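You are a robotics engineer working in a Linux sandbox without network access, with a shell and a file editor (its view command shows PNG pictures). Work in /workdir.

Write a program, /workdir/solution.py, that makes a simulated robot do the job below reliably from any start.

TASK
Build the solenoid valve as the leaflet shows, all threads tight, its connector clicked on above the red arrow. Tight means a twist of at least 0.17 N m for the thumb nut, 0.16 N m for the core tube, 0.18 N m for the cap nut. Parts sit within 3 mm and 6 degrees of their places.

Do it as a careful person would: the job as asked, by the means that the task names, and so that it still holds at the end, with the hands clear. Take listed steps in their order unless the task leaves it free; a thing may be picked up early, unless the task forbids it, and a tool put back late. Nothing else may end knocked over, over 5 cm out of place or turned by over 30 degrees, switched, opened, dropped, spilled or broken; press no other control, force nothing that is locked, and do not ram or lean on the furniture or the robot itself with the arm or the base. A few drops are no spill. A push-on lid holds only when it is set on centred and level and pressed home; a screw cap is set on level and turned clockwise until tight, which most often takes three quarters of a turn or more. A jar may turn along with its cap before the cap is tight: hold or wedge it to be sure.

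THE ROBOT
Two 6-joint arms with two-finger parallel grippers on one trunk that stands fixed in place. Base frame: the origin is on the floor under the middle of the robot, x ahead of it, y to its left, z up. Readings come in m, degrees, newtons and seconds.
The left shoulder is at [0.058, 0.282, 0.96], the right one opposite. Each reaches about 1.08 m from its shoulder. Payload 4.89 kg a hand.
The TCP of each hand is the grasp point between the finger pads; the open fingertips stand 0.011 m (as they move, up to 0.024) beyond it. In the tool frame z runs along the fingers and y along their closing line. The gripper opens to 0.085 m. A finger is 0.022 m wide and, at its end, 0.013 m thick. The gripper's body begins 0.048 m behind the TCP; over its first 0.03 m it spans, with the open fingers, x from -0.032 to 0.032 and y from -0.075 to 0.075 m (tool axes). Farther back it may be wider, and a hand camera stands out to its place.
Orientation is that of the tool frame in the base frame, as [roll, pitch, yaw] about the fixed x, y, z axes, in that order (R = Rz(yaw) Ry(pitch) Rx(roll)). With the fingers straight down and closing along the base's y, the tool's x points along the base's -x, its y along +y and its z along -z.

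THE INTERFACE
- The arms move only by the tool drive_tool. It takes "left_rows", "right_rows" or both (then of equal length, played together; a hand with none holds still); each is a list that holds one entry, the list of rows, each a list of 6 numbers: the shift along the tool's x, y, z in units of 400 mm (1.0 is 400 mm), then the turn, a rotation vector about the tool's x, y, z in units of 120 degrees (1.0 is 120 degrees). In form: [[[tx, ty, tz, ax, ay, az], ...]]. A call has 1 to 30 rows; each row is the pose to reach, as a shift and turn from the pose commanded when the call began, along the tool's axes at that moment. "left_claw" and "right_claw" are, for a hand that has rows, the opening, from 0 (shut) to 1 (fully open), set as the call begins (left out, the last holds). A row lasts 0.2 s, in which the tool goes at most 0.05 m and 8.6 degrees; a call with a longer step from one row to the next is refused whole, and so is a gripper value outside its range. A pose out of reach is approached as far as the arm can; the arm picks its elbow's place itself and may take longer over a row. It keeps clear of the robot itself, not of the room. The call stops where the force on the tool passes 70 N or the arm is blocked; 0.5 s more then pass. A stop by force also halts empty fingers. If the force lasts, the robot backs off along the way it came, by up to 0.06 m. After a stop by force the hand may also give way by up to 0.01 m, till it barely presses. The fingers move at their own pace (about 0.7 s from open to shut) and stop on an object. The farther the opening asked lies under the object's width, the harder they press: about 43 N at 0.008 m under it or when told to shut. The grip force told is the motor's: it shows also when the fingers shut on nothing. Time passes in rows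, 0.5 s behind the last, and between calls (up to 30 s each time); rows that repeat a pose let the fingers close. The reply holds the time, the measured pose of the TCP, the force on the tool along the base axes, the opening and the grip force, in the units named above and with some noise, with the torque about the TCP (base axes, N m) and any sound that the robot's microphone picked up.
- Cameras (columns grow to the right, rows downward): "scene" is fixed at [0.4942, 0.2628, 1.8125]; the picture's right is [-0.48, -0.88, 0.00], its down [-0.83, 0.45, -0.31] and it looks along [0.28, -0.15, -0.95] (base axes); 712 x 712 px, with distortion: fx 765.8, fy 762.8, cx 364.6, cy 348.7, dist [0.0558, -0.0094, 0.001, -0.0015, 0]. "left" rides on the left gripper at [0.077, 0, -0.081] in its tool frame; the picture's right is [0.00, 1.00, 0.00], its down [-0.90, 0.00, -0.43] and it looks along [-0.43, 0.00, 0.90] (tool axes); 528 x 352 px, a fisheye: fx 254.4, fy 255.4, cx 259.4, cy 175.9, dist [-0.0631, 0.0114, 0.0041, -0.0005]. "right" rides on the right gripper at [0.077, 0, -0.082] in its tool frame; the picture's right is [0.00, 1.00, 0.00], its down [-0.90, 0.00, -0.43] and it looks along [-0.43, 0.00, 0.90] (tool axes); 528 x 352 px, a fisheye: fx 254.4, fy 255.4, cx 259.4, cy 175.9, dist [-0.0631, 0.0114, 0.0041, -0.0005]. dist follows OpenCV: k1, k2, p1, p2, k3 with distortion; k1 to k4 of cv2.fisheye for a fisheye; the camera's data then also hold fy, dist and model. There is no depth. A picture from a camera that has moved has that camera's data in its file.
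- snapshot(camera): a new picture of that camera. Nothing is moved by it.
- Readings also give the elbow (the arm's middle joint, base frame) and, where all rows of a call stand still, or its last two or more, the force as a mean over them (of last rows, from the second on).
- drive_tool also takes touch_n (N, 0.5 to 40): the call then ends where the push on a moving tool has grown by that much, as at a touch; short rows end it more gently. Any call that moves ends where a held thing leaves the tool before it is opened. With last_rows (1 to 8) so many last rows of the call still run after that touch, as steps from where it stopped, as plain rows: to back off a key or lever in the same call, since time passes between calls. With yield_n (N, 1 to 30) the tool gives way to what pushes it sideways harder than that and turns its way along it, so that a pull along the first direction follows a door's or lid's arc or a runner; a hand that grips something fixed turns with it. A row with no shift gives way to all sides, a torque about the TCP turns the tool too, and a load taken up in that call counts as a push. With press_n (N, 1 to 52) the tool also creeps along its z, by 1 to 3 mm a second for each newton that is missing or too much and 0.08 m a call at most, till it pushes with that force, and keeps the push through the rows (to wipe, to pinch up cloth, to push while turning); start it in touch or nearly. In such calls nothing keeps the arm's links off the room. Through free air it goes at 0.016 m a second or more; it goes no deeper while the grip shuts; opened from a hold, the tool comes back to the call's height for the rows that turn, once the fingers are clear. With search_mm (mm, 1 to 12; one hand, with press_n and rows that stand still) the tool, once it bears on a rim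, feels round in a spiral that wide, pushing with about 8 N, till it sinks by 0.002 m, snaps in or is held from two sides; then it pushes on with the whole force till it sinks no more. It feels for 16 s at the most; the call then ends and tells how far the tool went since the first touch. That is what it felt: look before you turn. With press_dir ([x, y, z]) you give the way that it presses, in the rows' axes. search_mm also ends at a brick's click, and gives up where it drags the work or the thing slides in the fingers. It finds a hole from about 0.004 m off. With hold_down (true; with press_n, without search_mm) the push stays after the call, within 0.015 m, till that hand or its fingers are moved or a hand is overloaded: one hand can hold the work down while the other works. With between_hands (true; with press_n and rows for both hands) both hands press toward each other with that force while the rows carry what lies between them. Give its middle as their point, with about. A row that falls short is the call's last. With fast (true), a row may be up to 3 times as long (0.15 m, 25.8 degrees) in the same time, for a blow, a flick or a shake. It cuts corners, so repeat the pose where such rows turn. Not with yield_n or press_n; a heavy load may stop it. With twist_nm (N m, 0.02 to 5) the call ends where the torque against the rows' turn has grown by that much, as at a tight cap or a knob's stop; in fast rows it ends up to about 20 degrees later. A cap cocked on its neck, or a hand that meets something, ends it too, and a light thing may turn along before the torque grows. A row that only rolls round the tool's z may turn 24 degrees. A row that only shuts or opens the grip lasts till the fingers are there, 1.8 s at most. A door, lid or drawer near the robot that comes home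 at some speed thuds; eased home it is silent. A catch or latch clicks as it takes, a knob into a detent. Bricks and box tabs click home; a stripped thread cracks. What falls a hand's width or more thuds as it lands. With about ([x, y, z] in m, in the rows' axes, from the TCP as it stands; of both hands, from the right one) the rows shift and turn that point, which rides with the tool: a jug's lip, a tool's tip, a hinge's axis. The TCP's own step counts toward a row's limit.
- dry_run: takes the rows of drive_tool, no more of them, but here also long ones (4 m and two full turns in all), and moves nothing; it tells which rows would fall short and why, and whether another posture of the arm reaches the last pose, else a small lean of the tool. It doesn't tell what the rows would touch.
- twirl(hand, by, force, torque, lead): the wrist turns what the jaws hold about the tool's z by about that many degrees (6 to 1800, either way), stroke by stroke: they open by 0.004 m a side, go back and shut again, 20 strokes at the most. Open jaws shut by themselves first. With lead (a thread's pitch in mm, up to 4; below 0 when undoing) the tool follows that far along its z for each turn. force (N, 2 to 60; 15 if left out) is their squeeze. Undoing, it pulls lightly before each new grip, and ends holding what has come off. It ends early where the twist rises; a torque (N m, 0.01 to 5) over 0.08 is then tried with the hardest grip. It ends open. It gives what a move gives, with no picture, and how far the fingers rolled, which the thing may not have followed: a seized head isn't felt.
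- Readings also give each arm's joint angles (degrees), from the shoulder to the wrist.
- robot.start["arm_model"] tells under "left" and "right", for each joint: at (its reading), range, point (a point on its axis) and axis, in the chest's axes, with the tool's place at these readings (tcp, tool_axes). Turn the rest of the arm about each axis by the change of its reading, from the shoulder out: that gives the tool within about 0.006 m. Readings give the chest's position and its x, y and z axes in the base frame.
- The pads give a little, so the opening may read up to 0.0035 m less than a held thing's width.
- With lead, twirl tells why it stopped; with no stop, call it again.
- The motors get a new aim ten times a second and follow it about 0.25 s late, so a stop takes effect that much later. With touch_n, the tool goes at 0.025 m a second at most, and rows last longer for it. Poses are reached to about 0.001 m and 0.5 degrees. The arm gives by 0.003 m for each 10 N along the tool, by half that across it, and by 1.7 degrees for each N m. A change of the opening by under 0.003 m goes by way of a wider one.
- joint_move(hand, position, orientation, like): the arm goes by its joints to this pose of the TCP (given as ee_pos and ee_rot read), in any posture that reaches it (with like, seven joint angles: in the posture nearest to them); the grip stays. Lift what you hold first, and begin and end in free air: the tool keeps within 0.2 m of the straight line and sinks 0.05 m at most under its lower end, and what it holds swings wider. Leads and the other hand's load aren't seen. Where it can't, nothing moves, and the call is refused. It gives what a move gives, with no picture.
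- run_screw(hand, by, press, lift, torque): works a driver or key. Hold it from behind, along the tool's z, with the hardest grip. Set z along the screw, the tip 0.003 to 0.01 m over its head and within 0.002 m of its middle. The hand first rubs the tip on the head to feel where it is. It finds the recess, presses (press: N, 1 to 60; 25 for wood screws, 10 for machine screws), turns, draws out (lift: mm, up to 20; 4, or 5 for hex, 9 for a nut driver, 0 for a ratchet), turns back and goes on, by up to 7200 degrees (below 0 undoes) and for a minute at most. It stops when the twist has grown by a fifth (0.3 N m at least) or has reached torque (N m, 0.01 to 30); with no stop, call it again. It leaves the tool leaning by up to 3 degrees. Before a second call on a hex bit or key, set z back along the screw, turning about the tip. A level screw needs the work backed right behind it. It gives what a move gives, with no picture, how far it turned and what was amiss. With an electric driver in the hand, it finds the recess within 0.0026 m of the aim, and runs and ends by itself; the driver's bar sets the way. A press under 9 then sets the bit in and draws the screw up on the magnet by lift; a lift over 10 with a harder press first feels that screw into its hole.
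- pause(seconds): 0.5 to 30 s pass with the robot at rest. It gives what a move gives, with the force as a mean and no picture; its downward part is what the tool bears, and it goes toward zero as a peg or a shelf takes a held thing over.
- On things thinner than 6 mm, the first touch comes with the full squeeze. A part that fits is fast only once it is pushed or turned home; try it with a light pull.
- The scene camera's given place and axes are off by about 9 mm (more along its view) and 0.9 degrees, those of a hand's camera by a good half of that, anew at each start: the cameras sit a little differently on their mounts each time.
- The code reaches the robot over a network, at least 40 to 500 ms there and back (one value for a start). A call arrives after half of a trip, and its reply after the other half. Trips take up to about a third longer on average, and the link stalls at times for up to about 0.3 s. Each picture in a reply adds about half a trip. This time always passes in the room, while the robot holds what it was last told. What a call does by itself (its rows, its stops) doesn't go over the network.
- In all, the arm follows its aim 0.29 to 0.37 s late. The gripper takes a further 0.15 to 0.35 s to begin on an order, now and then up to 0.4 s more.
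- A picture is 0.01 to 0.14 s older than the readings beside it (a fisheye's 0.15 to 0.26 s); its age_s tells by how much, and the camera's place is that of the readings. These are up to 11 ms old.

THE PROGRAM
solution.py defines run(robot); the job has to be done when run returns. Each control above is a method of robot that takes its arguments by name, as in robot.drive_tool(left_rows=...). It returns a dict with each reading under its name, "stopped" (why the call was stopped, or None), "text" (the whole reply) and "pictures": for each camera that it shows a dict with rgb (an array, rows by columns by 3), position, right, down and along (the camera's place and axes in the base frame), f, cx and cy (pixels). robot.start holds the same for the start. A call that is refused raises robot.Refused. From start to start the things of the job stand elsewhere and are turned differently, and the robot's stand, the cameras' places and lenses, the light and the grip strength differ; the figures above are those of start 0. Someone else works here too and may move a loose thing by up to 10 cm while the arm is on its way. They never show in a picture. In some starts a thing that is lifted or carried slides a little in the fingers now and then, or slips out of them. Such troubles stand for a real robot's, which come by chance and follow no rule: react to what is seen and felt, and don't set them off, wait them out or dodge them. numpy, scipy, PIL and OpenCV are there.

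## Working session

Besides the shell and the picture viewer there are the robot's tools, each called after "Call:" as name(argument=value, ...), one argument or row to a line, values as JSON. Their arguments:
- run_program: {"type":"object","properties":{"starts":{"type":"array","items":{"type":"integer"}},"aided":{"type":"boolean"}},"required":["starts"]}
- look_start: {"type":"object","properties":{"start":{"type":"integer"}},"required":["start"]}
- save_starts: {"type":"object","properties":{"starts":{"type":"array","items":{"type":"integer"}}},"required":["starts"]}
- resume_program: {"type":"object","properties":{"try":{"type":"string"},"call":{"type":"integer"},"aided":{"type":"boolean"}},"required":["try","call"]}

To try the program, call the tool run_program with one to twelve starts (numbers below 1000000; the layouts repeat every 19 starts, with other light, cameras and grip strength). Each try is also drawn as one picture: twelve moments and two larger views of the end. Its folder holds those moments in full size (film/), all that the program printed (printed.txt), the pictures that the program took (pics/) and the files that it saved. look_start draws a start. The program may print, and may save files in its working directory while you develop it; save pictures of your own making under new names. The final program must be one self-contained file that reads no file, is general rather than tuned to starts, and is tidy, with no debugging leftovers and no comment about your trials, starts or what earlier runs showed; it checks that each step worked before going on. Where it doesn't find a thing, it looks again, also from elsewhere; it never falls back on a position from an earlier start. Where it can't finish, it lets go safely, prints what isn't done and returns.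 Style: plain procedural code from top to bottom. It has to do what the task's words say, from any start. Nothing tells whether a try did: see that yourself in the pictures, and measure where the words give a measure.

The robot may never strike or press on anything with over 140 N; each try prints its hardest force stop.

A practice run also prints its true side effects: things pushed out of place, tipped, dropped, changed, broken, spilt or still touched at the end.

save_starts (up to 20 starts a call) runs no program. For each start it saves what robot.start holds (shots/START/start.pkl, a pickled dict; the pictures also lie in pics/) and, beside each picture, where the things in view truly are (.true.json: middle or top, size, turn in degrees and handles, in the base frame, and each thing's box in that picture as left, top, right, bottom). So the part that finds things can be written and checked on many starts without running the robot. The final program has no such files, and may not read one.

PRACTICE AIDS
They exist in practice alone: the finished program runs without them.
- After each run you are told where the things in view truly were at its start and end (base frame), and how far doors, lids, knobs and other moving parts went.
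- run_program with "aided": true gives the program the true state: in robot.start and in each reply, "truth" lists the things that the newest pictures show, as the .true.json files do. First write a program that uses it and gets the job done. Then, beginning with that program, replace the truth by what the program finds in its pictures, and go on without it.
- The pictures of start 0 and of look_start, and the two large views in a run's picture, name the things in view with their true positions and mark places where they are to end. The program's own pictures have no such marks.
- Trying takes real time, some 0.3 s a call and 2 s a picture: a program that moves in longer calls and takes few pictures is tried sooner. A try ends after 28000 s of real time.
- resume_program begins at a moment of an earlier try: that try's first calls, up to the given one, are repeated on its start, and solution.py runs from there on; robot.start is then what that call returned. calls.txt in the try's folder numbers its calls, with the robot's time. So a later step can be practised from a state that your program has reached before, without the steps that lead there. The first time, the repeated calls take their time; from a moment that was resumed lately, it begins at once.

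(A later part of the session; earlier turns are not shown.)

```bash
cd /workdir && cat src/e_hold.py
```

```text
# ---------------------------------------------------------------- taking and setting down

def grip_prism(part):
    return SHAPES[part.name][GRIPS[part.name][0] if tilt_of(part.pose) < 15 else 0]


def grip_width(part):
    return 2 * grip_prism(part)[3 if part.name in ('valve body', 'bonnet') else 2]


def grip_yaws(part):
    """The tool's yaws at which the fingers close squarely on a part."""
    axis = part.pose[:3, 2]
    if not is_round(grip_prism(part)):
        across = part.pose[:3, 1 if part.name in ('valve body', 'bonnet') else 0]
    elif abs(axis[2]) < 0.97:
        across = np.cross(axis, (0, 0, 1))
    else:
        return np.arange(-220, 221, 10)
    return math.degrees(math.atan2(across[1], across[0])) + np.arange(-450, 451, 180) if abs(across[2]) < 0.2 else []


def grip_at(part, yaw, lean, turn=0):
    """The best stance of this yaw and lean to hold a part, and how good a hold it is. With turn, the part is to be
    set down with the tool leaning so much more: fingertips that then stand out below it make it fall that far."""
    prism, tip = grip_prism(part), tip_reach(grip_width(part))
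    axes = tool_at((0, 0, 0, yaw, lean))[:3, :3]
    corners = np.array([(-11, 0, tip), (11, 0, tip)]) @ axes.T
    points = apply(part.pose, cloud(SHAPES[part.name], 3))
    lowest = points[:, 2].min() + (GRIPS[part.name][1] if tilt_of(part.pose) < 15 else 1.8)
    line = apply(part.pose, np.outer(np.arange(prism[5], prism[6], 0.5), (0, 0, 1)))
    places = np.r_[line.mean(0)[:2], lowest - corners[:, 2].min()] + np.outer(np.arange(-50, 51), heading(yaw))

    def on_pads(points, edge):
        local = (points - places[:, None]) @ axes
        return (abs(local[..., 0]) < 11 + edge) & (local[..., 2] < tip + edge) & (local[..., 2] > tip - 37), local
    touching, local = on_pads(line, -0.5)
    worth = np.minimum(touching.sum(1) / 2, 9) - 0.2 * abs((local[..., 0] * touching).sum(1) / (touching.sum(1) + 1e-6))
    worth -= 0.3 * np.maximum(abs(np.arange(-50, 51) + tip * math.sin(math.radians(lean))) - 12, 0)
    wider = abs((points - line[0]) @ axes[:, 1]) > grip_width(part) / 2 + 1.2
    worth[on_pads(points[wider], 0)[0].any(1)] = -99
    if turn:
        up = axes @ tool_at((0, 0, 0, yaw, lean + turn))[2, :3]
        worth -= 0.7 * np.maximum((points @ up).min() + 1.8 - ((places[:, None] + corners) @ up).min(1), 0)
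    return np.r_[places[worth.argmax()], yaw, lean], worth.max()


def opening_for(part):
    return grip_width(part) + 11


def has_left(view, thing):
    """Whether a view shows bare mat where a thing near it should be."""
    mask = silhouette(view, shape_of(thing), thing.pose) > view.fingers
    return in_sight(view, middle_of(thing))[1] and mask.sum() > 200 and view.mat[mask].mean() > 0.8


def examine(hand, part, stance):
    """Looks closely at a part from over a stance, to make sure of what it is and to learn just how it lies."""
    place, shape = np.r_[middle_of(part)[:2], S.level[hand]], SHAPES[part.name]
    over = stance + (0, 0, max(prism[6] for prism in shape) / 2 + 12, 0, 0)
    above = over + np.r_[77 * heading(stance[3]), 0, 0]
    if stance[4] or room(hand, above + (0, 0, 40, 0, 0), 85, terrain()) < 8:
        above = over + np.r_[-45 * heading(bearing(hand, stance)), 0, 0] + (0, 0, 20, 0, 0)
    views = [view_from(hand, above)]
    travel(hand, over, min(85, opening_for(part) + 25))
    views.append(look(hand))
    others = [thing for thing in S.things if thing is not part]
    for thing in others if not S.troubles else ():
        if any(has_left(view, thing) for view in views):
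            raise Trouble(f'the {thing.name} is not where it was')
    set_aside(views, others)
    score, pose = match(views, part.name, place, rest_poses(part.name)[:None if S.sweeps > 1 else 1], 12)
    rivals = [match(views, name, place, [np.eye(4)], 12)[0]
              for name in could_be(views, place, {step.name for step in STEPS[S.done:]} - {part.name})]
    note('examined', part.name, score, np.array(rivals))
    if score < 0.14 or max(rivals, default=0) > 1.25 * score:
        S.doubted.append((part.name, place))
        raise Trouble(f'the {part.name} is not where it seemed to be')
    part.pose = fit(views, shape, pose, (2, 2, 0, 0, 0, 0 if is_round(shape[0]) and tilt_of(pose) < 5 else 3), (1, 0.7, 0.7))
    note('found', part.name, part.pose[:3, 3], round(yaw_of(part.pose), 1), round(tilt_of(part.pose)))


def take(hand, part, stance):
    """Goes down round a part and grips it."""
    width = grip_width(part)
    travel(hand, stance + (0, 0, 6, 0, 0), opening_for(part))
    centre(hand, np.zeros(3), stance, 1.0)
    shift(hand, (0, 0, stance[2] - tool(hand)[2, 3]), 5, touch_n=5)
    if tool(hand)[2, 3] > stance[2] + 2.5:
        raise Trouble(f'the fingers met something at the {part.name}')
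    set_fingers(hand, width - 9)
    part.in_tool, part.width = inv(tool(hand)) @ part.pose, gap(hand)
    part.in_tool[1, 3] = 0
    note('held', part.name, part.in_tool[:3, 3], gap(hand), S.last[hand + '_finger_force'])
    if not -3.5 < gap(hand) - width < 2.5:
        set_fingers(hand, opening_for(part))
        raise Trouble(f'the {part.name} is not gripped as meant')
    S.held[hand] = part


def let_go(hand):
    """Takes the weight off the fingers and opens them."""
    part, S.held[hand] = S.held[hand], None
    if force(hand)[2] > 3:
        shift(hand, (0, 0, 0.3 * force(hand)[2]))
    part.pose = tool(hand) @ part.in_tool
    set_fingers(hand, part.width + 9)


def free_spots(part, builders):
    """Places with room for a part, the handiest first: near to it, and in good reach of an arm that can build it."""
    free = cv2.distanceTransform(np.uint8(heights([part]) == 0), cv2.DIST_L2, 5)[::10, ::10] * CELL
    spots = GROUND[::10, ::10] + (0, 0, S.table)
    long, wide = (max(prism[side] for prism in SHAPES[part.name]) for side in (2, 3))
    good = (free > wide + 22) & (spots[..., 0] > 650) & (abs(spots[..., 1]) < 450)
    good[good] = [any(wrist_joints(hand, np.r_[spot + (0, 0, 90), 0, 0], 35) is not None for hand in builders)
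                  for spot in spots[good]]
    cost = norm(spots - middle_of(part)) - 6 * np.minimum(free, long + 55) + 3 * np.maximum(720 - spots[..., 0], 0)
    return spots[good][cost[good].argsort()]


def set_down_stances(hand, part, yaw_now, lean, spots, maps):
    """Stances of this lean that bring a held part down on one of the spots, the handiest first."""
    for least in (12, 4):
        for spot in spots[:150:3]:
            for yaw in yaw_now + np.array([0, 30, -30, 60, -60, 90, -90, 130, -130, 180, -180]):
                axes = tool_at((0, 0, 0, yaw, lean))
                points = apply(axes @ part.in_tool, cloud(SHAPES[part.name], 3))
                tips = apply(axes, np.array([(x, 0, tip_reach(part.width)) for x in (-11, 11)]))
                sink = min(points[:, 2].min(), tips[:, 2].min() - 1.5)
                stance = np.r_[spot - np.r_[points.mean(0)[:2], sink], yaw, lean]
                if wrist_joints(hand, stance + (0, 0, 20, 0, 0), 3) is not None and \
                        room(hand, stance, part.width + 9, maps, part) >= least:
                    yield stance


def landing(name, pose):
    """The pose in which a part comes to rest when it is let go just over the bench."""
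    points = cloud(SHAPES[name], 3)
    if tilt_of(pose) < 50:
        level = frame(turn=(0, 0, yaw_of(pose)))
        pose = frame(apply(pose, points).mean(0) - apply(level, points).mean(0)) @ level
    return frame((0, 0, S.table - apply(pose, points)[:, 2].min())) @ pose


def set_down(hand, stance):
    """Carries the held part to a stance and lets it go there, once the bench bears it."""
    part = S.held[hand]
    travel(hand, stance + (0, 0, 10, 0, 0))
    shift(hand, (0, 0, stance[2] - 1 - tool(hand)[2, 3]), 2, touch_n=4)
    check_grip(hand)
    note('set down', part.name, tool(hand)[2, 3] - stance[2])
    let_go(hand)
    part.pose = landing(part.name, part.pose)


def restagings(part, builders, maps):
    """Hands, grips and stances to set down at, that leave a part nearer to upright and in a builder's reach."""
    spots, tilt = free_spots(part, builders), tilt_of(part.pose)
    points = cloud(SHAPES[part.name], 3)
    tipping = math.degrees(math.atan2(points[points[:, 2] < 1, 0].max(), points[:, 2].mean()))
    goals = [(0, 0)] if tilt < 15 else [(0, 0), (tipping / 3, 2), (tipping * 0.6, 4)] + \
        [(tilt_of(rest), 12) for rest in rest_poses(part.name) if 15 < tilt_of(rest) < tilt - 25]
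    offers = []
    for hand in HANDS:
        for yaw in grip_yaws(part)[::1 if tilt < 175 else 2]:
            ahead = math.degrees(math.atan2(part.pose[:3, 2] @ heading(yaw), part.pose[2, 2]))
            for turn, cost in [(sign * (abs(ahead) - goal), cost) for goal, cost in goals
                               for sign in ((1, -1) if tilt > 175 else (np.sign(ahead) * (tilt > 15),))]:
                for lean in range(-66, 40, 6) if turn else (0, -15, -25, -35, -43, -50, -57, 15, 28):
                    if -67 < lean + turn < 40:
                        stance, worth = grip_at(part, yaw, lean, turn)
                        space = worth > 1.5 and room(hand, stance, opening_for(part), maps)
                        if space and wrist_joints(hand, stance + (0, 0, 30, 0, 0)) is not None:
                            ease = 4 * (wrist_joints(hand, stance, 12) is not None) - abs(lean) / 15
                            offers.append((worth + 3 * math.log(space) + ease - cost, hand, stance, lean + turn))
    for _, hand, stance, lean in sorted(offers, key=lambda offer: -offer[0])[:12]:
        part.in_tool, part.width = inv(tool_at(stance)) @ part.pose, grip_width(part)
        for goal in islice(set_down_stances(hand, part, stance[3], lean, spots, maps), 0, 60, 4):
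            yield hand, stance, goal
```

```bash
cd /workdir && cat src/f_build.py; cat dev/rec.py dev/notes.sh dev/lg.sh dev/mk.sh dev/ed.py
```

```text
# ---------------------------------------------------------------- building

def place_of(step, valve):
    return valve @ frame((step.x, step.y, step.seat))


def work_stance(step, valve, yaw, height):
    """The upright stance with the fingertips at this height over the bench, at a step's place."""
    return np.r_[place_of(step, valve)[:2, 3], valve[2, 3] + height + 24, yaw, 0]


def builders(step, valve, spare=3):
    """The arms that reach a step's place with the fingers straight down."""
    height = max(step.mouth, 60, 136 * (step.mouth > 110 or step.y != 0)) + slack(step.name) + 2 + GRIPS[step.name][1]
    return [hand for hand in HANDS if wrist_joints(hand, work_stance(step, valve, 0, height), spare) is not None]


def bring_valve_in_reach():
    """Drags the valve the least way that brings all its places into the reach of an arm."""
    for _ in range(4):
        valve, maps = S.valve, terrain([S.valve])
        if all(builders(step, valve.pose) for step in STEPS[S.done:]):
            return
        moves = sorted(((far, way, turn) for far in range(10, 130, 6) for way in range(110, 251, 10)
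                        for turn in range(-24, 25, 8)), key=lambda move: move[0] + abs(move[2]) / 2 + 40 * (move[0] > 45))
        grips = [(hand, grip_at(valve, yaw, lean)[0]) for lean in (0, -15, 15, -30, 28)
                 for hand in HANDS for yaw in grip_yaws(valve)]
        grips = [(hand, stance) for hand, stance in grips
                 if wrist_joints(hand, stance + (0, 0, 50, 0, 0), 3) is not None and room(hand, stance, 70, maps)]
        for far, way, turn in moves:
            place = valve.pose[:3, 3]
            change = [frame(place + share * far * heading(way), (0, 0, share * turn)) @ frame(-place)
                      for share in (0.25, 0.5, 0.75, 1)]
            if all(builders(step, change[-1] @ valve.pose, 7) for step in STEPS[S.done:]) and \
                    not any(maps[4][cells(apply(c @ valve.pose, cloud(shape_of(valve), 4)))].any() for c in change):
                drags = [(hand, stance, np.r_[apply(change[-1], stance[:3]), stance[3] + turn, stance[4]])
                         for hand, stance in grips]
                drags = [drag for drag in drags if room(drag[0], drag[2], 70, maps)]
                if drags:
                    break
        else:
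            raise Trouble('no way to bring the valve into reach')
        hand, stance, goal = drags[0]
        note('drag', hand, far, way, turn, stance)
        sight_valve(hand)
        take(hand, valve, stance)
        follow(hand, resampled(np.array([stance_of(hand), goal]), 3, 1.5))
        let_go(hand)
        S.sighted, S.views = {}, {}
        sight_valve(hand)
    raise Trouble('the valve does not come into reach')


def plan_build(part, step, hands, at_part, at_valve):
    """A hand, a grip and a yaw at the valve that take an upright part straight to its place; or None."""
    offers, square = [], not is_round(SHAPES[part.name][0])
    for hand in hands if tilt_of(part.pose) < 15 else ():
        valve = S.sighted.get(hand, S.valve.pose)
        facing = bearing(hand, valve[:3, 3]) + 9 * SIDE[hand]
        fits = lru_cache(None)(lambda yaw: room(hand, work_stance(step, valve, yaw, step.stop + GRIPS[part.name][1]),
                                                grip_width(part) + 14, at_valve))
        grip = grip_at(part, grip_yaws(part)[0], 0)[0]
        for yaw in grip_yaws(part):
            stance = np.r_[grip[:3], yaw, 0]
            space = wrist_joints(hand, stance + (0, 0, 50, 0, 0), 3) is not None and \
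                room(hand, stance, opening_for(part), at_part)
            turn = yaw_of(valve) - yaw_of(part.pose)
            ends = yaw + turn + np.arange(-720, 721, 180 if part.name == 'bonnet' else 360) if square else \
                round(facing, -1) + np.arange(-60, 61, 30)
            for end in ends if space else ():
                if abs(end - facing) < 160 and fits(end):
                    effort = abs(yaw - stance_of(hand)[3]) / 150 + abs(end - yaw) / 200 + abs(end - facing) / 300
                    reach = max(apart(stance, S.shoulder[hand]), apart(valve[:3, 3], S.shoulder[hand]))
                    offers.append((math.log(min(space, 12) * min(fits(end), 12)) - effort - reach / 200, hand, stance, end))
    return max(offers, key=lambda offer: offer[0])[1:] if offers else None


def plan_move(part, step, near_hand):
    """The next move with a part: hand, grip, and either the yaw at the valve or a stance to set it down at first."""
    hands, maps = builders(step, S.valve.pose), (terrain([part]), terrain([part, S.valve]))
    plan = near_hand in hands and plan_build(part, step, [near_hand], *maps) or plan_build(part, step, hands, *maps)
    if plan:
        return *plan, None
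    for hand, stance, goal in restagings(part, hands, maps[0]):
        landed = new_thing(part.name, landing(part.name, tool_at(goal) @ part.in_tool))
        if tilt_of(landed.pose) > 15 or plan_build(landed, step, hands, *maps):
            return hand, stance, None, goal
    S.doubted.append((part.name, middle_of(part)))
    raise Trouble(f'no way to take hold of the {part.name}')


def fetch(step):
    """Takes the step's part, first standing it up or moving it nearer if need be. Gives the hand and its yaw to be."""
    parts = [thing for thing in S.things if thing.name == step.name]
    if not parts:
        raise Trouble(f'the {step.name} has not been seen')
    part, examined = sorted(parts, key=lambda p: apart(p.pose[:3, 3], S.valve.pose[:3, 3]))[S.troubles // 2 % len(parts)], None
    for _ in range(10):
        hand, stance, yaw, goal = plan_move(part, step, examined)
        note('plan', part.name, 'build' if goal is None else 'restage', hand, stance, yaw, goal)
        if goal is None:
            sight_valve(hand)
        if examined != hand:
            examine(hand, part, stance)
            examined = hand
            continue
        take(hand, part, stance)
        if goal is None:
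            part.as_gripped = look(hand), part.in_tool
            return hand, yaw
        set_down(hand, goal)
        examined = None
    raise Trouble(f'the {step.name} can not be brought to the valve')


def foot(hand):
    """Where the held part's foot is; its height counts from the bench."""
    return (tool(hand) @ S.held[hand].in_tool)[:3, 3] - (0, 0, S.level[hand])


def check_hold(hand, view):
    """Sees how the part sits in the fingers now. A slide shows against the picture taken when it was gripped."""
    part = S.held[hand]
    shape, (before, in_tool) = SHAPES[part.name], part.as_gripped
    points = cloud(shape, 0.7 + shape[0][2] / 40)
    points = apply(in_tool, points[~hidden(shape, points, apply(inv(before.tool @ in_tool), camera(before)[:3, 3]))])
    uv, shown = in_sight(before, apply(before.tool, points))
    then, slides, alike = sample(before.field, uv[None])[0], np.arange(0, slack(part.name), 0.4), []
    for slid in slides:
        uv, still = in_sight(view, apply(view.tool, points + (0, 0, slid)))
        a, b = then[shown & still].ravel(), sample(view.field, uv[None])[0][shown & still].ravel()
        alike.append(a @ b / (norm(a) * norm(b) + 1e-6))
    slid = slides[np.argmax(alike)] if max(alike) > alike[0] + 0.08 else 0
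    in_tool = frame((0, 0, slid)) @ in_tool
    seen = inv(view.tool) @ fit([view], shape, view.tool @ in_tool, (0.4, 0.4, 1, 0, 0, 0 if is_round(shape[0]) else 3),
                                (2.5, 1.5, 1, 0.7))
    note('hold', part.name, 'slid %.1f alike %.2f %.2f' % (slid, alike[0], max(alike)), 'fit', seen[:3, 3] - in_tool[:3, 3],
         'yaw %.1f' % yaw_of(inv(in_tool) @ seen))
    seen[[0, 2], 3] = in_tool[[0, 2], 3]
    part.in_tool = seen


def check_valve(hand, view):
    """Makes sure that the valve still stands where it was sighted."""
    part, shape = S.held[hand], shape_of(S.valve)
    cover = [(SHAPES[part.name], tool(hand) @ part.in_tool)]
    pose = fit([view], shape, S.sighted[hand], (2, 2, 0, 0, 0, 2), (3, 2, 1, 0.7), cover)
    moved = inv(S.sighted[hand]) @ pose
    note('valve', moved[:2, 3], 'yaw %.2f' % yaw_of(moved), 'sup %.2f' % support([view], shape, pose, cover))
    if support([view], shape, pose, cover) < 0.25 or norm(moved[:2, 3]) > 2.5 or abs(yaw_of(moved)) > 2:
        raise Trouble('the valve is not where it was')


def aim(hand, place, within):
    """Brings the held part over its place, turned as it has to be."""
    part = S.held[hand]
    for _ in range(0 if is_round(SHAPES[part.name][0]) else 3):
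        turn = wrap(yaw_of(place) - yaw_of(tool(hand) @ part.in_tool), 180)
        if abs(turn) > 0.3:
            drive(hand, [frame(turn=(0, 0, -turn * share)) for share in (0.5, 1, 1)])
    centre(hand, part.in_tool[:3, 3], place[:3, 3], within)


def lower(hand, height):
    """Lowers the held part's foot gently to a height; tells whether it touched on the way."""
    touched = shift(hand, (0, 0, height - foot(hand)[2]), 1.3, touch_n=3)
    check_grip(hand)
    return bool(touched)


def feel_in(hand, place):
    """Rubs the held part lightly over ever farther points round its place; tells whether it sank."""
    top = foot(hand)[2]
    for k in range(12):
        way = np.r_[(place[:3, 3] + 0.5 * math.sqrt(k) * heading(137.5 * k) - foot(hand))[:2], 0] @ tool(hand)[:3, :3]
        drive(hand, [frame(way * share) for share in (0.33, 0.67, 1, 1)], press_n=3)
        check_grip(hand)
        if foot(hand)[2] < top - 1.5:
            note('felt in', k, (foot(hand) - place[:3, 3])[:2], foot(hand)[2] - top, force(hand))
            return True
    return False


def insert(hand, step, place):
    """Lowers the held part into its place, feeling for the way in where it meets a rim."""
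    part, near = S.held[hand], min(2.5, (step.mouth - step.stop) / 2)
    for _ in range(3):
        view = look(hand)
        check_hold(hand, view)
        check_valve(hand, view)
        aim(hand, place, 1.0)
        if not lower(hand, step.mouth + 3):
            aim(hand, place, 0.4)
        off = foot(hand) - place[:3, 3]
        for _ in range(4):
            touched = lower(hand, step.stop - 4)
            note('down', part.name, 'aimed', off[:2], 'at', (foot(hand) - place[:3, 3])[:2], 'over stop %.1f' % (foot(hand)[2] - step.stop), force(hand), touched)
            if not touched:
                raise Trouble(f'nothing bears the {part.name}')
            if clicks_on(hand, step) if step.y else foot(hand)[2] < step.stop + near:
                return
            if not feel_in(hand, place):
                break
        shift(hand, (0, 0, step.mouth + slack(part.name) - foot(hand)[2]), 3)
    raise Trouble(f'the {part.name} does not go in')


def screw(hand, step):
    """Turns the part that sits on its thread until it is tight."""
    valve, rolled = S.sighted[hand], 0
    goal = work_stance(step, valve, bearing(hand, valve[:3, 3]) + 9 * SIDE[hand], step.tips)
    if apart(tool(hand)[:3, 3], goal) > 3:
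        travel(hand, goal, grip_width(new_thing(step.name, np.eye(4))) + 9)
    for _ in range(round((step.stop - step.seat) / PITCH) + 6):
        if abs(goal[2] - tool(hand)[2, 3]) > 0.9:
            shift(hand, (0, 0, goal[2] - tool(hand)[2, 3]), 4, touch_n=6)
        centre(hand, np.zeros(3), goal, 0.6)
        S.last = S.robot.twirl(hand=hand, by=360, lead=PITCH, torque=TIGHT)
        rolled += S.last.get('fingers rolled', 0)
        if S.last['stopped']:
            break
    note('screwed', step.name, rolled, S.last['stopped'])
    if 'torque asked for' not in (S.last['stopped'] or ''):
        set_fingers(hand, max(gap(hand), 40))
        raise Trouble(f'the {step.name} does not get tight')


def clicks_on(hand, step):
    """Presses the held connector, and tells whether it went home."""
    for push in (14, 19) if foot(hand)[2] < step.mouth + 2 else ():
        drive(hand, [np.eye(4)] * 8, press_n=push)
        note('pressed', push, foot(hand)[2] - step.seat, force(hand), [l for l in S.last['text'].split('\n') if 'heard' in l])
        check_grip(hand)
        if 'snap' in S.last['text'] or 'click' in S.last['text']:
            return True
    return False


def built(steps):
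    """What these steps add to the valve body's shape."""
    return tuple((x + step.x, y + step.y, hx, hy, corner, z0 + step.seat, z1 + step.seat, sign) for step in steps
                 for x, y, hx, hy, corner, z0, z1, sign in SHAPES[step.name] if sign > 0 or z1 > 25)


def inspect(hand, step):
    """Looks at a step's part on the valve. Gives its pose against its place, and how well the pictures bear it out."""
    valve = sight_valve(hand)
    shape, place = SHAPES[step.name], place_of(step, valve)
    cover = [(SHAPES['valve body'] + built(other for other in STEPS[:S.done] if other is not step), valve)]
    facing = bearing(hand, place[:3, 3]) + 9 * SIDE[hand]
    yaws = facing + np.array([45, -45]) * np.sign(stance_of(hand)[3] - facing + 1e-6)
    views = [view_from(hand, work_stance(step, valve, yaw, step.stop + 20) + np.r_[25 * heading(yaw), 0, 0]) for yaw in yaws]
    give = (1, 1, 0.3, 0.5, 0.5, 0 if is_round(shape[0]) else 4)
    tries = [fit(views, shape, frame((0, 0, high)) @ place, give, (2, 1.5, 1, 0.7), cover) for high in (0, 4, 8, 13, 18)]
    scores = [support(views, shape, pose, cover) for pose in tries]
    best = int(np.argmax(np.array(scores) - (0, 0.1, 0.1, 0.1, 0.1)))
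    off = inv(place) @ tries[best]
    note('inspected', step.name, off[:3, 3], 'tilt %.1f yaw %.1f' % (tilt_of(off), yaw_of(off)), np.array(scores))
    return off, scores[best]


def is_there(hand, step):
    """Whether a part that has gone from the bench sits at its place already."""
    on_bench, to_build = ([thing.name for thing in things].count(step.name) for things in (S.things, STEPS[S.done:]))
    if not S.troubles or on_bench == to_build:
        return False
    S.valve.extra = built(STEPS[:S.done + 1])
    return inspect(hand, step)[1] > 0.45


def build(step):
    """Does one step of the leaflet, and sees that it worked."""
    bring_valve_in_reach()
    hand = min(builders(step, S.valve.pose), key=lambda h: apart(S.shoulder[h], S.valve.pose[:3, 3]) - 200 * (h in S.sighted))
    if not is_there(hand, step):
        S.valve.extra = built(STEPS[:S.done])
        turned = yaw_of(inspect(hand, STEPS[9])[0]) if step.name == 'connector' else 0
        hand, yaw = fetch(step)
        travel(hand, work_stance(step, S.sighted[hand], yaw, step.mouth + 10 + GRIPS[step.name][1]))
        insert(hand, step, place_of(step, S.sighted[hand] @ frame(turn=(0, 0, turned))))
        S.things = [thing for thing in S.things if thing is not S.held[hand]]
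        S.valve.extra = built(STEPS[:S.done + 1])
        let_go(hand)
    if step.tips:
        screw(hand, step)
    off, score = inspect(hand, step)
    if score < 0.15 or off[2, 3] > 4:
        note('SUSPECT', step.name)
    S.done += 1


def make_safe():
    """Sets down what a hand still holds, and takes both hands up."""
    for hand in HANDS:
        part = S.held[hand]
        try:
            if part and part is not S.valve:
                check_grip(hand)
                shift(hand, (0, 0, 12), 4)
                stance = stance_of(hand)
                goal = next(set_down_stances(hand, part, *stance[3:], free_spots(part, [hand]), terrain([part])), None)
                if goal is not None:
                    set_down(hand, goal)
        except Trouble as trouble:
            print('While setting down:', trouble)
        if S.held[hand]:
            let_go(hand)
        if tool(hand)[2, 3] < S.table + 170:
            shift(hand, (0, 0, min(70, S.table + 175 - tool(hand)[2, 3])), 15)


def run(robot):
    chest = np.array(robot.start['chest position'])
    vars(S).update(robot=robot, last=robot.start, table=740, wall=-900, done=0, troubles=0, sweeps=0, things=[], doubted=[],
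                   sighted={}, level={}, views={}, calibrated=False,
                   valve=new_thing('valve body', None), held=dict.fromkeys(HANDS), mount={h: np.eye(4) for h in HANDS},
                   shoulder={h: 1000 * (chest + robot.start['arm_model'][h]['point'][0]) for h in HANDS},
                   clutter=np.float32(np.clip(1.9 * (GROUND[..., 0] - 900), 80, 280)))
    while S.done < len(STEPS) and S.troubles < 3 and S.last['t'] < 3000:
        try:
            if S.troubles or not S.sweeps:
                survey()
            build(STEPS[S.done])
            S.troubles = 0
        except (Trouble, robot.Refused) as trouble:
            note('TROUBLE', STEPS[S.done].name, trouble)
            S.troubles += 1
            make_safe()
    try:
        for hand in HANDS:
            travel(hand, parking(hand))
    except (Trouble, robot.Refused) as trouble:
        print('While parking:', trouble)
    print('Not done: ' + ', '.join(step.name for step in STEPS[S.done:]) if STEPS[S.done:] else 'The valve is built.')


# ---- development recorder
import pickle as _pickle, time as _time, traceback as _tb
np.set_printoptions(precision=2, suppress=True, linewidth=200)
OUT = None
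class Spy:
    def __init__(self, robot, live=True):
        self.r = robot; self.start = robot.start; self.Refused = robot.Refused; self.n = 0; self.truth = robot.start.get('truth'); self.live = live
        self.cpu = _time.process_time(); self.log = open('log.txt' if live else '/workdir/tmp/replay.txt', 'w', buffering=1)
        self.keep('start', {}, robot.start)
    def keep(self, name, kw, r):
        if self.live:
            r = dict(r)
            r['pictures'] = {c: dict(p, rgb=cv2.imencode('.png', p['rgb'])[1]) for c, p in (r.get('pictures') or {}).items()}
            with open('calls.pkl', 'ab') as f: _pickle.dump((name, kw, r), f)
    def __getattr__(self, name):
        def call(**kw):
            self.n += 1
            if self.n > 3000 or S.last['t'] > 5200: raise SystemExit('budget')
            cpu = _time.process_time() - self.cpu
            kw = PROVOKE(self, name, kw)
            try:
                r = getattr(self.r, name)(**kw)
            except self.Refused as e:
                self.keep(name, kw, {'refused': str(e)}); print(self.n, name, 'REFUSED', e, file=self.log)
                raise
            self.keep(name, kw, r)
            self.cpu = _time.process_time()
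            if name == 'snapshot':
                self.truth = r.get('truth')
                print(self.n, S.last['t'], 'snap', kw['camera'][0], 'cpu %.1f' % cpu if cpu > 1 else '', file=self.log)
            else:
                hs = [h for h in HANDS if h + '_rows' in kw or kw.get('hand') == h] or HANDS
                for h in hs:
                    extra = [l for l in r['text'].split('\n') if not l.startswith(('t:', 'left_', 'right_', 'chest', 'left joints', 'right joints'))]
                    rows = kw.get(h + '_rows')
                    print(self.n, r['t'], name[:5], h[0], {k: (round(v, 3) if isinstance(v, float) else v) for k, v in kw.items() if 'rows' not in k and k != 'hand'} or '', '' if rows is None else '%d %s' % (len(rows[0]), np.round(np.array(rows[0][-1]) * ([400] * 3 + [120] * 3), 1)),
                          '->', np.round(np.array(r[h + '_ee_pos']) * 1000, 1), r[h + '_ee_rot'], 'F', r.get(h + '_mean force') or r[h + '_contact_force'], 'T', r[h + '_wrist_torque'], 'g', round(r[h + '_finger_gap'] * 1000, 1), r[h + '_finger_force'], ' | '.join(extra), 'cpu %.1f' % cpu if cpu > 1 else '', file=self.log)
            return r
        return call
def PROVOKE(spy, name, kw): return kw
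def _true(name, place):
    name = {'bonnet': 'valve bonnet', 'coil': 'valve coil'}.get(name, name)
    out = []
    for t in S.robot.truth or ():
        if t['name'] == name:
            off = {'connector': 5.5, 'valve coil': 13.5}.get(name, 0)
            p = apply(frame(np.r_[np.array(t['centre'][:2]) * 1000, t['foot_top_z'][0] * 1000], (0, 0, t['yaw'])), np.array([0, off, 0.]))
            out.append((apart(p, place), '<true %s yaw %.0f tilt %.0f>' % (np.round(p, 0), t['yaw'], t['tilt'])))
    return min(out)[1] if out else ''
def note(*a):
    extra = ''
    if a[0] in ('seen', 'found'): extra = _true(a[1], a[3 if a[0] == 'seen' else 2])
    elif a[0] in ('calibrated', 'sighted'): extra = _true('valve body', a[2])
    elif a[0] in ('inspected', 'hold'): extra = _true(a[1], place_of(STEPS[S.done], S.valve.pose)[:3, 3])
    text = ' '.join(str(round(float(x), 2)) if isinstance(x, (float, np.floating)) else str(x) for x in a)
    print('# [%d %.0fs]' % (S.robot.n, S.last['t']), text, extra, file=S.robot.log)
    if OUT: OUT(a, text + ' ' + extra)
_run = run
def run(robot):
    try:
        _run(Spy(robot))
    except BaseException:
        _tb.print_exc(file=S.robot.log); print(_tb.format_exc()[-700:])
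#!/bin/bash
# notes.sh run [pattern to keep] [width]
grep '^#' runs/$1/log.txt | sed 's/np.float64(\([^)]*\))/\1/g; s/  */ /g; s/^# //; s/\[ /[/g; s/ \]/]/g' | grep -E "${2:-.}" | cut -c1-${3:-170}
#!/bin/bash
# lg.sh run from to
awk -v a=$2 -v b=$3 '{if ($1!="#") n=$1; if (n>=a && n<=b) print}' runs/$1/log.txt | sed "s/stopped: the force on the tool changed by as much as wa.*/TOUCH/; s/'left_claw'/c/; s/'right_claw'/c/; s/  */ /g; s/ T \[[^]]*\]//; s/drive //" | cut -c1-${4:-200}
#!/bin/bash
cd /workdir; cat src/*.py dev/rec.py "$@" > solution.py; python3 -m py_compile solution.py && wc -l solution.py; rm -rf __pycache__
def sub(f, a, b, n=1):
    f = f if '/' in f else __import__('glob').glob('/workdir/src/%s*' % f)[0]
    s = open(f).read(); assert s.count(a) >= 1, (f, a)
    assert n == 0 or s.count(a) == 1, ('ambiguous', a)
    open(f, 'w').write(s.replace(a, b))
def fn(f, name, text):
    """Replaces a whole top-level function."""
    import re
    f = __import__('glob').glob('/workdir/src/%s*' % f)[0]
    s = open(f).read(); m = re.search(r'^def %s\(.*?(?=^\S|\Z)' % name, s[s.index('def %s(' % name):].replace('def', 'def', 1), re.S | re.M) 
    i = s.index('\ndef %s(' % name) + 1
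    m = re.search(r'\n\n\n(?=\S)', s[i:]); j = i + m.start() if m else len(s.rstrip('\n'))
    new = text.strip('\n')
    open(f, 'w').write(s[:i] + new + s[j:] if new else s[:i].rstrip('\n') + s[j:])
```

```bash
cd /workdir && ls runs | tail -20; for r in $(ls runs | grep ^016); do echo "== $r"; dev/notes.sh $r 'inspected|screwed|TROUBLE|SUSPECT' 170; done 2>&1 | head -170
```

```text
014_start0
014_start13
014_start16
014_start2
015_start0
015_start13
015_start16
015_start2
016_start20
016_start21
016_start22
016_start24
016_start27
016_start29
016_start30
016_start31
016_start32
016_start34
016_start35
016_start36
== 016_start20
[87 208s] inspected strainer [-0.04 0.4 0.39] tilt 0.2 yaw -0.0 [0.72 0.65 0.55 0.41 0.3] <true [825. 126. 756.] yaw -97 tilt 0>
[107 262s] inspected diaphragm [0.75 0.26 0.64] tilt 0.5 yaw -0.0 [0.83 0.82 0.64 0.34 0.19] <true [824. 127. 774.] yaw 111 tilt 0>
[128 319s] inspected large spring [-0.1 0.36 0.27] tilt 0.5 yaw -0.0 [0.54 0.5 0.38 0.03 0.04] <true [824. 127. 779.] yaw -113 tilt 0>
[137 344s] TROUBLE bonnet the left hand was stopped: stopped in row 8 (left hand): the held thing left the tool; the commanded pose is now the measured one 
[205 569s] inspected bonnet [0.38 0.72 0.69] tilt 0.1 yaw -0.2 [0.62 0.6 0.34 0.32 0.18] <true [824. 126. 780.] yaw 21 tilt 0>
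[209 580s] TROUBLE thumb nut the thumb nut is not where it seemed to be 
[302 1050s] screwed thumb nut 2178.0 the twist at the wrist rose to the torque asked for 
[307 1061s] inspected thumb nut [-0.41 -0.26 0.67] tilt 0.2 yaw -0.0 [0.6 0.53 0.3 0.23 0.18] <true [780. 110. 788.] yaw -48 tilt 0>
[316 1086s] TROUBLE thumb nut the left hand was stopped: stopped in row 12 (left hand): the held thing left the tool; the commanded pose is now the measured one 
[363 1254s] TROUBLE thumb nut the thumb nut is not gripped as meant 
[436 1671s] screwed thumb nut 2178.0 the twist at the wrist rose to the torque asked for 
[441 1681s] inspected thumb nut [-0.06 -0.15 0.72] tilt 0.1 yaw -0.0 [0.5 0.48 0.24 0.15 0.15] <true [869. 144. 788.] yaw -56 tilt 0>
[461 1735s] inspected plunger [0.55 0.41 0.37] tilt 0.7 yaw 0.0 [0.58 0.44 0.29 0.16 0.15] <true [824. 126. 802.] yaw -30 tilt 0>
[493 1845s] inspected small spring [0.69 -0.1 0.32] tilt 0.4 yaw -0.0 [0.57 0.49 0.21 0.06 0.1] <true [823. 126. 834.] yaw 78 tilt 0>
[545 2309s] screwed core tube 3600.0 None 
[546 2311s] TROUBLE core tube the core tube does not get tight 
[590 2473s] inspected core tube [0.34 0.47 0.77] tilt 0.3 yaw 0.0 [0.45 0.4 0.35 0.22 0.16] <true [824. 126. 802.] yaw -66 tilt 0>
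[590 2473s] TROUBLE core tube the core tube has not been seen 
[633 2631s] inspected core tube [0.13 0.29 0.97] tilt 0.1 yaw 0.0 [0.43 0.41 0.33 0.23 0.17] <true [824. 126. 802.] yaw -66 tilt 0>
[633 2631s] TROUBLE core tube the core tube has not been seen 
== 016_start21
[13 31s] TROUBLE strainer the left hand fell short of its aim 
== 016_start22
[91 216s] inspected strainer [-0.32 -0.83 0.24] tilt 0.4 yaw -0.0 [0.8 0.76 0.59 0.4 0.22] <true [800. 173. 756.] yaw -77 tilt 0>
[113 272s] inspected diaphragm [-0. 1.23 0.49] tilt 0.7 yaw -0.0 [0.85 0.83 0.63 0.26 0.2] <true [798. 173. 774.] yaw 165 tilt 0>
[137 333s] inspected large spring [0.51 -0.6 0.75] tilt 0.5 yaw -0.0 [0.53 0.49 0.37 0.02 0.05] <true [800. 174. 779.] yaw 142 tilt 0>
[188 467s] inspected bonnet [-0.51 -0.54 0.61] tilt 0.4 yaw 0.4 [0.63 0.62 0.43 0.24 0.17] <true [800. 173. 780.] yaw 91 tilt 0>
[248 798s] screwed thumb nut 2167.0 the twist at the wrist rose to the torque asked for 
[252 807s] inspected thumb nut [0.22 -0.59 1.16] tilt 0.4 yaw 0.0 [0.67 0.64 0.33 0.29 0.19] <true [800. 222. 788.] yaw 132 tilt 0>
[290 1082s] screwed thumb nut 2177.0 the twist at the wrist rose to the torque asked for 
[295 1094s] inspected thumb nut [0.73 0.14 1.37] tilt 0.5 yaw -0.0 [0.63 0.6 0.34 0.18 0.18] <true [800. 125. 788.] yaw 124 tilt 0>
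[296 1103s] TROUBLE plunger no free way for the right hand 
[365 1340s] inspected plunger [0.02 0.46 1.19] tilt 0.4 yaw 0.0 [0.64 0.55 0.36 0.2 0.2] <true [800. 173. 802.] yaw -32 tilt 0>
[401 1450s] inspected small spring [0.34 -0.04 0.01] tilt 0.2 yaw -0.0 [0.36 0.35 0.16 0.04 0.09] <true [799. 173. 834.] yaw -127 tilt 0>
[427 1639s] screwed core tube 1425.0 the twist at the wrist rose to the torque asked for 
[431 1651s] inspected core tube [0.3 -0.24 1.56] tilt 0.4 yaw 0.0 [0.51 0.51 0.38 0.24 0.19] <true [800. 173. 802.] yaw -100 tilt 0>
[453 1731s] TROUBLE coil the left hand was stopped: stopped in row 8 (left hand): the held thing left the tool; the commanded pose is now the measured one 
[513 1945s] inspected coil [0.45 0.01 1.21] tilt 0.3 yaw 0.1 [0.77 0.77 0.46 0.29 0.2] <true [800. 174. 815.] yaw 90 tilt 0>
[549 2067s] inspected coil ring [-0.02 0.17 1.39] tilt 0.3 yaw 0.0 [0.86 0.72 0.59 0.49 0.21] <true [800. 173. 857.] yaw -146 tilt 0>
[598 2392s] screwed cap nut 2131.0 the twist at the wrist rose to the torque asked for 
[602 2402s] inspected cap nut [0.14 -0.31 1.28] tilt 0.3 yaw -0.0 [0.59 0.6 0.44 0.31 0.12] <true [800. 173. 866.] yaw 66 tilt 0>
[606 2413s] inspected coil [0.82 0.05 0.92] tilt 0.1 yaw -3.3 [0.76 0.77 0.59 0.35 0.25] <true [801. 174. 815.] yaw 87 tilt 0>
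[640 2527s] inspected connector [-1.62 0.09 0.76] tilt 0.3 yaw -3.4 [0.72 0.69 0.26 0.11 0.13] <true [837. 171. 827.] yaw 87 tilt 0>
== 016_start24
[11 23s] TROUBLE strainer the left hand fell short of its aim 
[31 67s] TROUBLE strainer the left hand fell short of its aim 
[56 118s] TROUBLE strainer the right hand fell short of its aim 
== 016_start27
[96 310s] inspected strainer [-0.47 0.55 -0.29] tilt 0.3 yaw -0.0 [0.73 0.65 0.5 0.4 0.26] <true [766. -6. 756.] yaw 117 tilt 0>
[114 365s] inspected diaphragm [-0.67 0.38 0.29] tilt 0.1 yaw 0.0 [0.83 0.83 0.67 0.44 0.19] <true [766. -7. 774.] yaw 72 tilt 0>
[144 462s] inspected large spring [-0.53 0.12 -0.26] tilt 0.6 yaw 0.0 [0.5 0.53 0.38 0.11 0.03] <true [765. -7. 779.] yaw 106 tilt 0>
[175 584s] inspected bonnet [0.02 -0.13 0.65] tilt 0.2 yaw -0.2 [0.67 0.67 0.38 0.31 0.19] <true [767. -6. 780.] yaw -80 tilt 0>
[209 854s] screwed thumb nut 2169.0 the twist at the wrist rose to the torque asked for 
[214 867s] inspected thumb nut [-0.24 -0.2 0.84] tilt 0.5 yaw -0.0 [0.64 0.62 0.37 0.25 0.18] <true [758. 41. 788.] yaw -45 tilt 0>
[247 1156s] screwed thumb nut 2169.0 the twist at the wrist rose to the torque asked for 
[252 1168s] inspected thumb nut [0.01 0.39 0.74] tilt 0.4 yaw 0.0 [0.75 0.71 0.28 0.29 0.15] <true [775. -54. 788.] yaw 161 tilt 0>
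[273 1231s] inspected plunger [-0.15 0.42 0.96] tilt 1.0 yaw 0.0 [0.71 0.65 0.35 0.24 0.21] <true [767. -6. 802.] yaw 62 tilt 0>
[294 1296s] inspected small spring [0.23 0.25 0.13] tilt 0.1 yaw 0.0 [0.44 0.44 0.21 0.16 0.18] <true [766. -5. 834.] yaw 125 tilt 0>
[318 1478s] screwed core tube 1412.0 the twist at the wrist rose to the torque asked for 
[322 1490s] inspected core tube [0.2 0.1 1.07] tilt 0.1 yaw -0.0 [0.53 0.54 0.44 0.27 0.21] <true [766. -6. 802.] yaw 91 tilt 0>
[343 1564s] inspected coil [0.59 0.37 0.96] tilt 0.4 yaw -0.0 [0.77 0.77 0.42 0.3 0.25] <true [766. -5. 815.] yaw 100 tilt 0>
[365 1632s] inspected coil ring [0.04 -0.18 0.8] tilt 0.2 yaw -0.0 [0.87 0.85 0.56 0.48 0.18] <true [767. -6. 857.] yaw 101 tilt 0>
[401 1921s] screwed cap nut 2180.0 the twist at the wrist rose to the torque asked for 
[405 1931s] inspected cap nut [-0.02 0.11 0.74] tilt 1.0 yaw 0.0 [0.69 0.65 0.53 0.33 0.19] <true [766. -6. 866.] yaw 99 tilt 0>
[409 1944s] inspected coil [0.43 0.32 0.78] tilt 0.6 yaw -3.8 [0.74 0.75 0.52 0.33 0.25] <true [766. -6. 815.] yaw 97 tilt 0>
[431 2017s] inspected connector [-1.49 0.51 0.51] tilt 0.3 yaw -3.1 [0.72 0.68 0.33 0.11 0.08] <true [802. -2. 827.] yaw 97 tilt 1>
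== 016_start29
[114 320s] inspected strainer [0.38 -0.1 0.01] tilt 0.4 yaw -0.0 [0.75 0.62 0.5 0.31 0.25] <true [830. -53. 756.] yaw -35 tilt 0>
[133 385s] inspected diaphragm [0.35 -0.51 0.16] tilt 0.4 yaw 0.0 [0.81 0.77 0.69 0.5 0.24] <true [831. -53. 774.] yaw -30 tilt 0>
[154 454s] inspected large spring [-0.3 -0.11 0.4] tilt 0.2 yaw 0.0 [0.52 0.5 0.4 0.05 0.09] <true [830. -54. 779.] yaw 81 tilt 0>
[175 518s] inspected bonnet [-0.58 0.02 0.42] tilt 0.7 yaw 0.0 [0.61 0.58 0.39 0.26 0.17] <true [830. -54. 780.] yaw 101 tilt 0>
[221 951s] screwed thumb nut 3469.0 the twist at the wrist rose to the torque asked for 
[225 961s] inspected thumb nut [0.35 -0.08 0.4] tilt 0.3 yaw 0.0 [0.64 0.56 0.36 0.22 0.15] <true [821. -6. 788.] yaw -52 tilt 0>
[274 1519s] screwed thumb nut 4680.0 None 
[275 1522s] TROUBLE thumb nut the thumb nut does not get tight 
[319 1691s] inspected thumb nut [0.67 -0.27 0.22] tilt 0.3 yaw -0.0 [0.7 0.63 0.23 0.23 0.14] <true [839. -100. 788.] yaw 103 tilt 0>
[324 1767s] screwed thumb nut 585.0 it turns too hard, or the strokes slip, at about 0.20 N m 
[325 1770s] TROUBLE thumb nut the thumb nut does not get tight 
[369 1939s] inspected thumb nut [0.36 -0.29 0.1] tilt 0.4 yaw -0.0 [0.7 0.61 0.22 0.25 0.13] <true [839. -100. 788.] yaw 102 tilt 0>
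[372 1980s] screwed thumb nut 225.0 it turns too hard, or the strokes slip, at about 0.22 N m 
[373 1982s] TROUBLE thumb nut the thumb nut does not get tight 
== 016_start30
== 016_start31
== 016_start32
[125 438s] inspected strainer [-0.41 -0.2 -0.02] tilt 0.3 yaw -0.0 [0.67 0.6 0.46 0.37 0.21] <true [832. -7. 756.] yaw -35 tilt 0>
[145 504s] inspected diaphragm [-0.12 0.78 0.34] tilt 0.6 yaw -0.0 [0.82 0.8 0.6 0.39 0.16] <true [832. -8. 774.] yaw 150 tilt 0>
[169 580s] inspected large spring [0.94 0.26 0.56] tilt 0.5 yaw -0.0 [0.6 0.64 0.36 0.03 0.05] <true [831. -6. 779.] yaw 39 tilt 0>
[218 737s] inspected bonnet [0.4 0.53 0.15] tilt 0.7 yaw -0.2 [0.6 0.53 0.34 0.24 0.13] <true [831. -7. 780.] yaw -24 tilt 0>
[235 805s] TROUBLE thumb nut the thumb nut is not gripped as meant 
[308 1263s] screwed thumb nut 2168.0 the twist at the wrist rose to the torque asked for 
[312 1274s] inspected thumb nut [-0.32 -0.29 0.12] tilt 0.5 yaw 0.0 [0.57 0.54 0.25 0.21 0.14] <true [788. 13. 788.] yaw -83 tilt 0>
[359 1616s] screwed thumb nut 2178.0 the twist at the wrist rose to the torque asked for 
[363 1627s] inspected thumb nut [0.16 -0.23 0.14] tilt 0.4 yaw 0.0 [0.77 0.69 0.26 0.3 0.13] <true [876. -26. 788.] yaw -53 tilt 0>
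[384 1695s] inspected plunger [-0.06 0.2 0.22] tilt 0.9 yaw 0.0 [0.62 0.56 0.29 0.22 0.17] <true [832. -8. 802.] yaw -133 tilt 0>
[406 1767s] inspected small spring [-0.24 -0.04 0.15] tilt 0.3 yaw -0.0 [0.46 0.44 0.26 0.08 0.07] <true [832. -7. 834.] yaw -159 tilt 0>
[439 1996s] screwed core tube 1440.0 the twist at the wrist rose to the torque asked for 
[443 2008s] inspected core tube [0.37 0.28 1.] tilt 0.2 yaw 0.0 [0.58 0.5 0.42 0.32 0.24] <true [831. -7. 802.] yaw -124 tilt 0>
[494 2183s] inspected coil [0.07 -0.76 1.03] tilt 0.4 yaw -0.3 [0.76 0.76 0.42 0.19 0.15] <true [832. -6. 815.] yaw 156 tilt 0>
[516 2262s] inspected coil ring [0.19 -0.27 0.9] tilt 0.4 yaw 0.0 [0.74 0.7 0.47 0.29 0.12] <true [832. -7. 857.] yaw 145 tilt 0>
[564 2589s] screwed cap nut 2167.0 the twist at the wrist rose to the torque asked for 
[569 2602s] inspected cap nut [-0.1 -0.09 0.37] tilt 0.5 yaw -0.0 [0.73 0.63 0.52 0.37 0.18] <true [831. -7. 866.] yaw 106 tilt 0>
[574 2625s] inspected coil [-0.09 -0.52 0.09] tilt 0.2 yaw -3.5 [0.77 0.72 0.54 0.33 0.25] <true [832. -6. 815.] yaw 153 tilt 0>
[611 2770s] TROUBLE connector the left hand fell short of its aim 
[654 2952s] inspected connector [-1.04 0.13 -0.44] tilt 1.0 yaw -3.7 [0.69 0.66 0.41 0.15 0.12] <true [848. 26. 827.] yaw 153 tilt 0>
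[658 2965s] inspected connector [-0.85 0.35 0.18] tilt 0.8 yaw -3.8 [0.7 0.68 0.41 0.16 0.13] <true [848. 26. 827.] yaw 153 tilt 0>
== 016_start34
== 016_start35
== 016_start36
```

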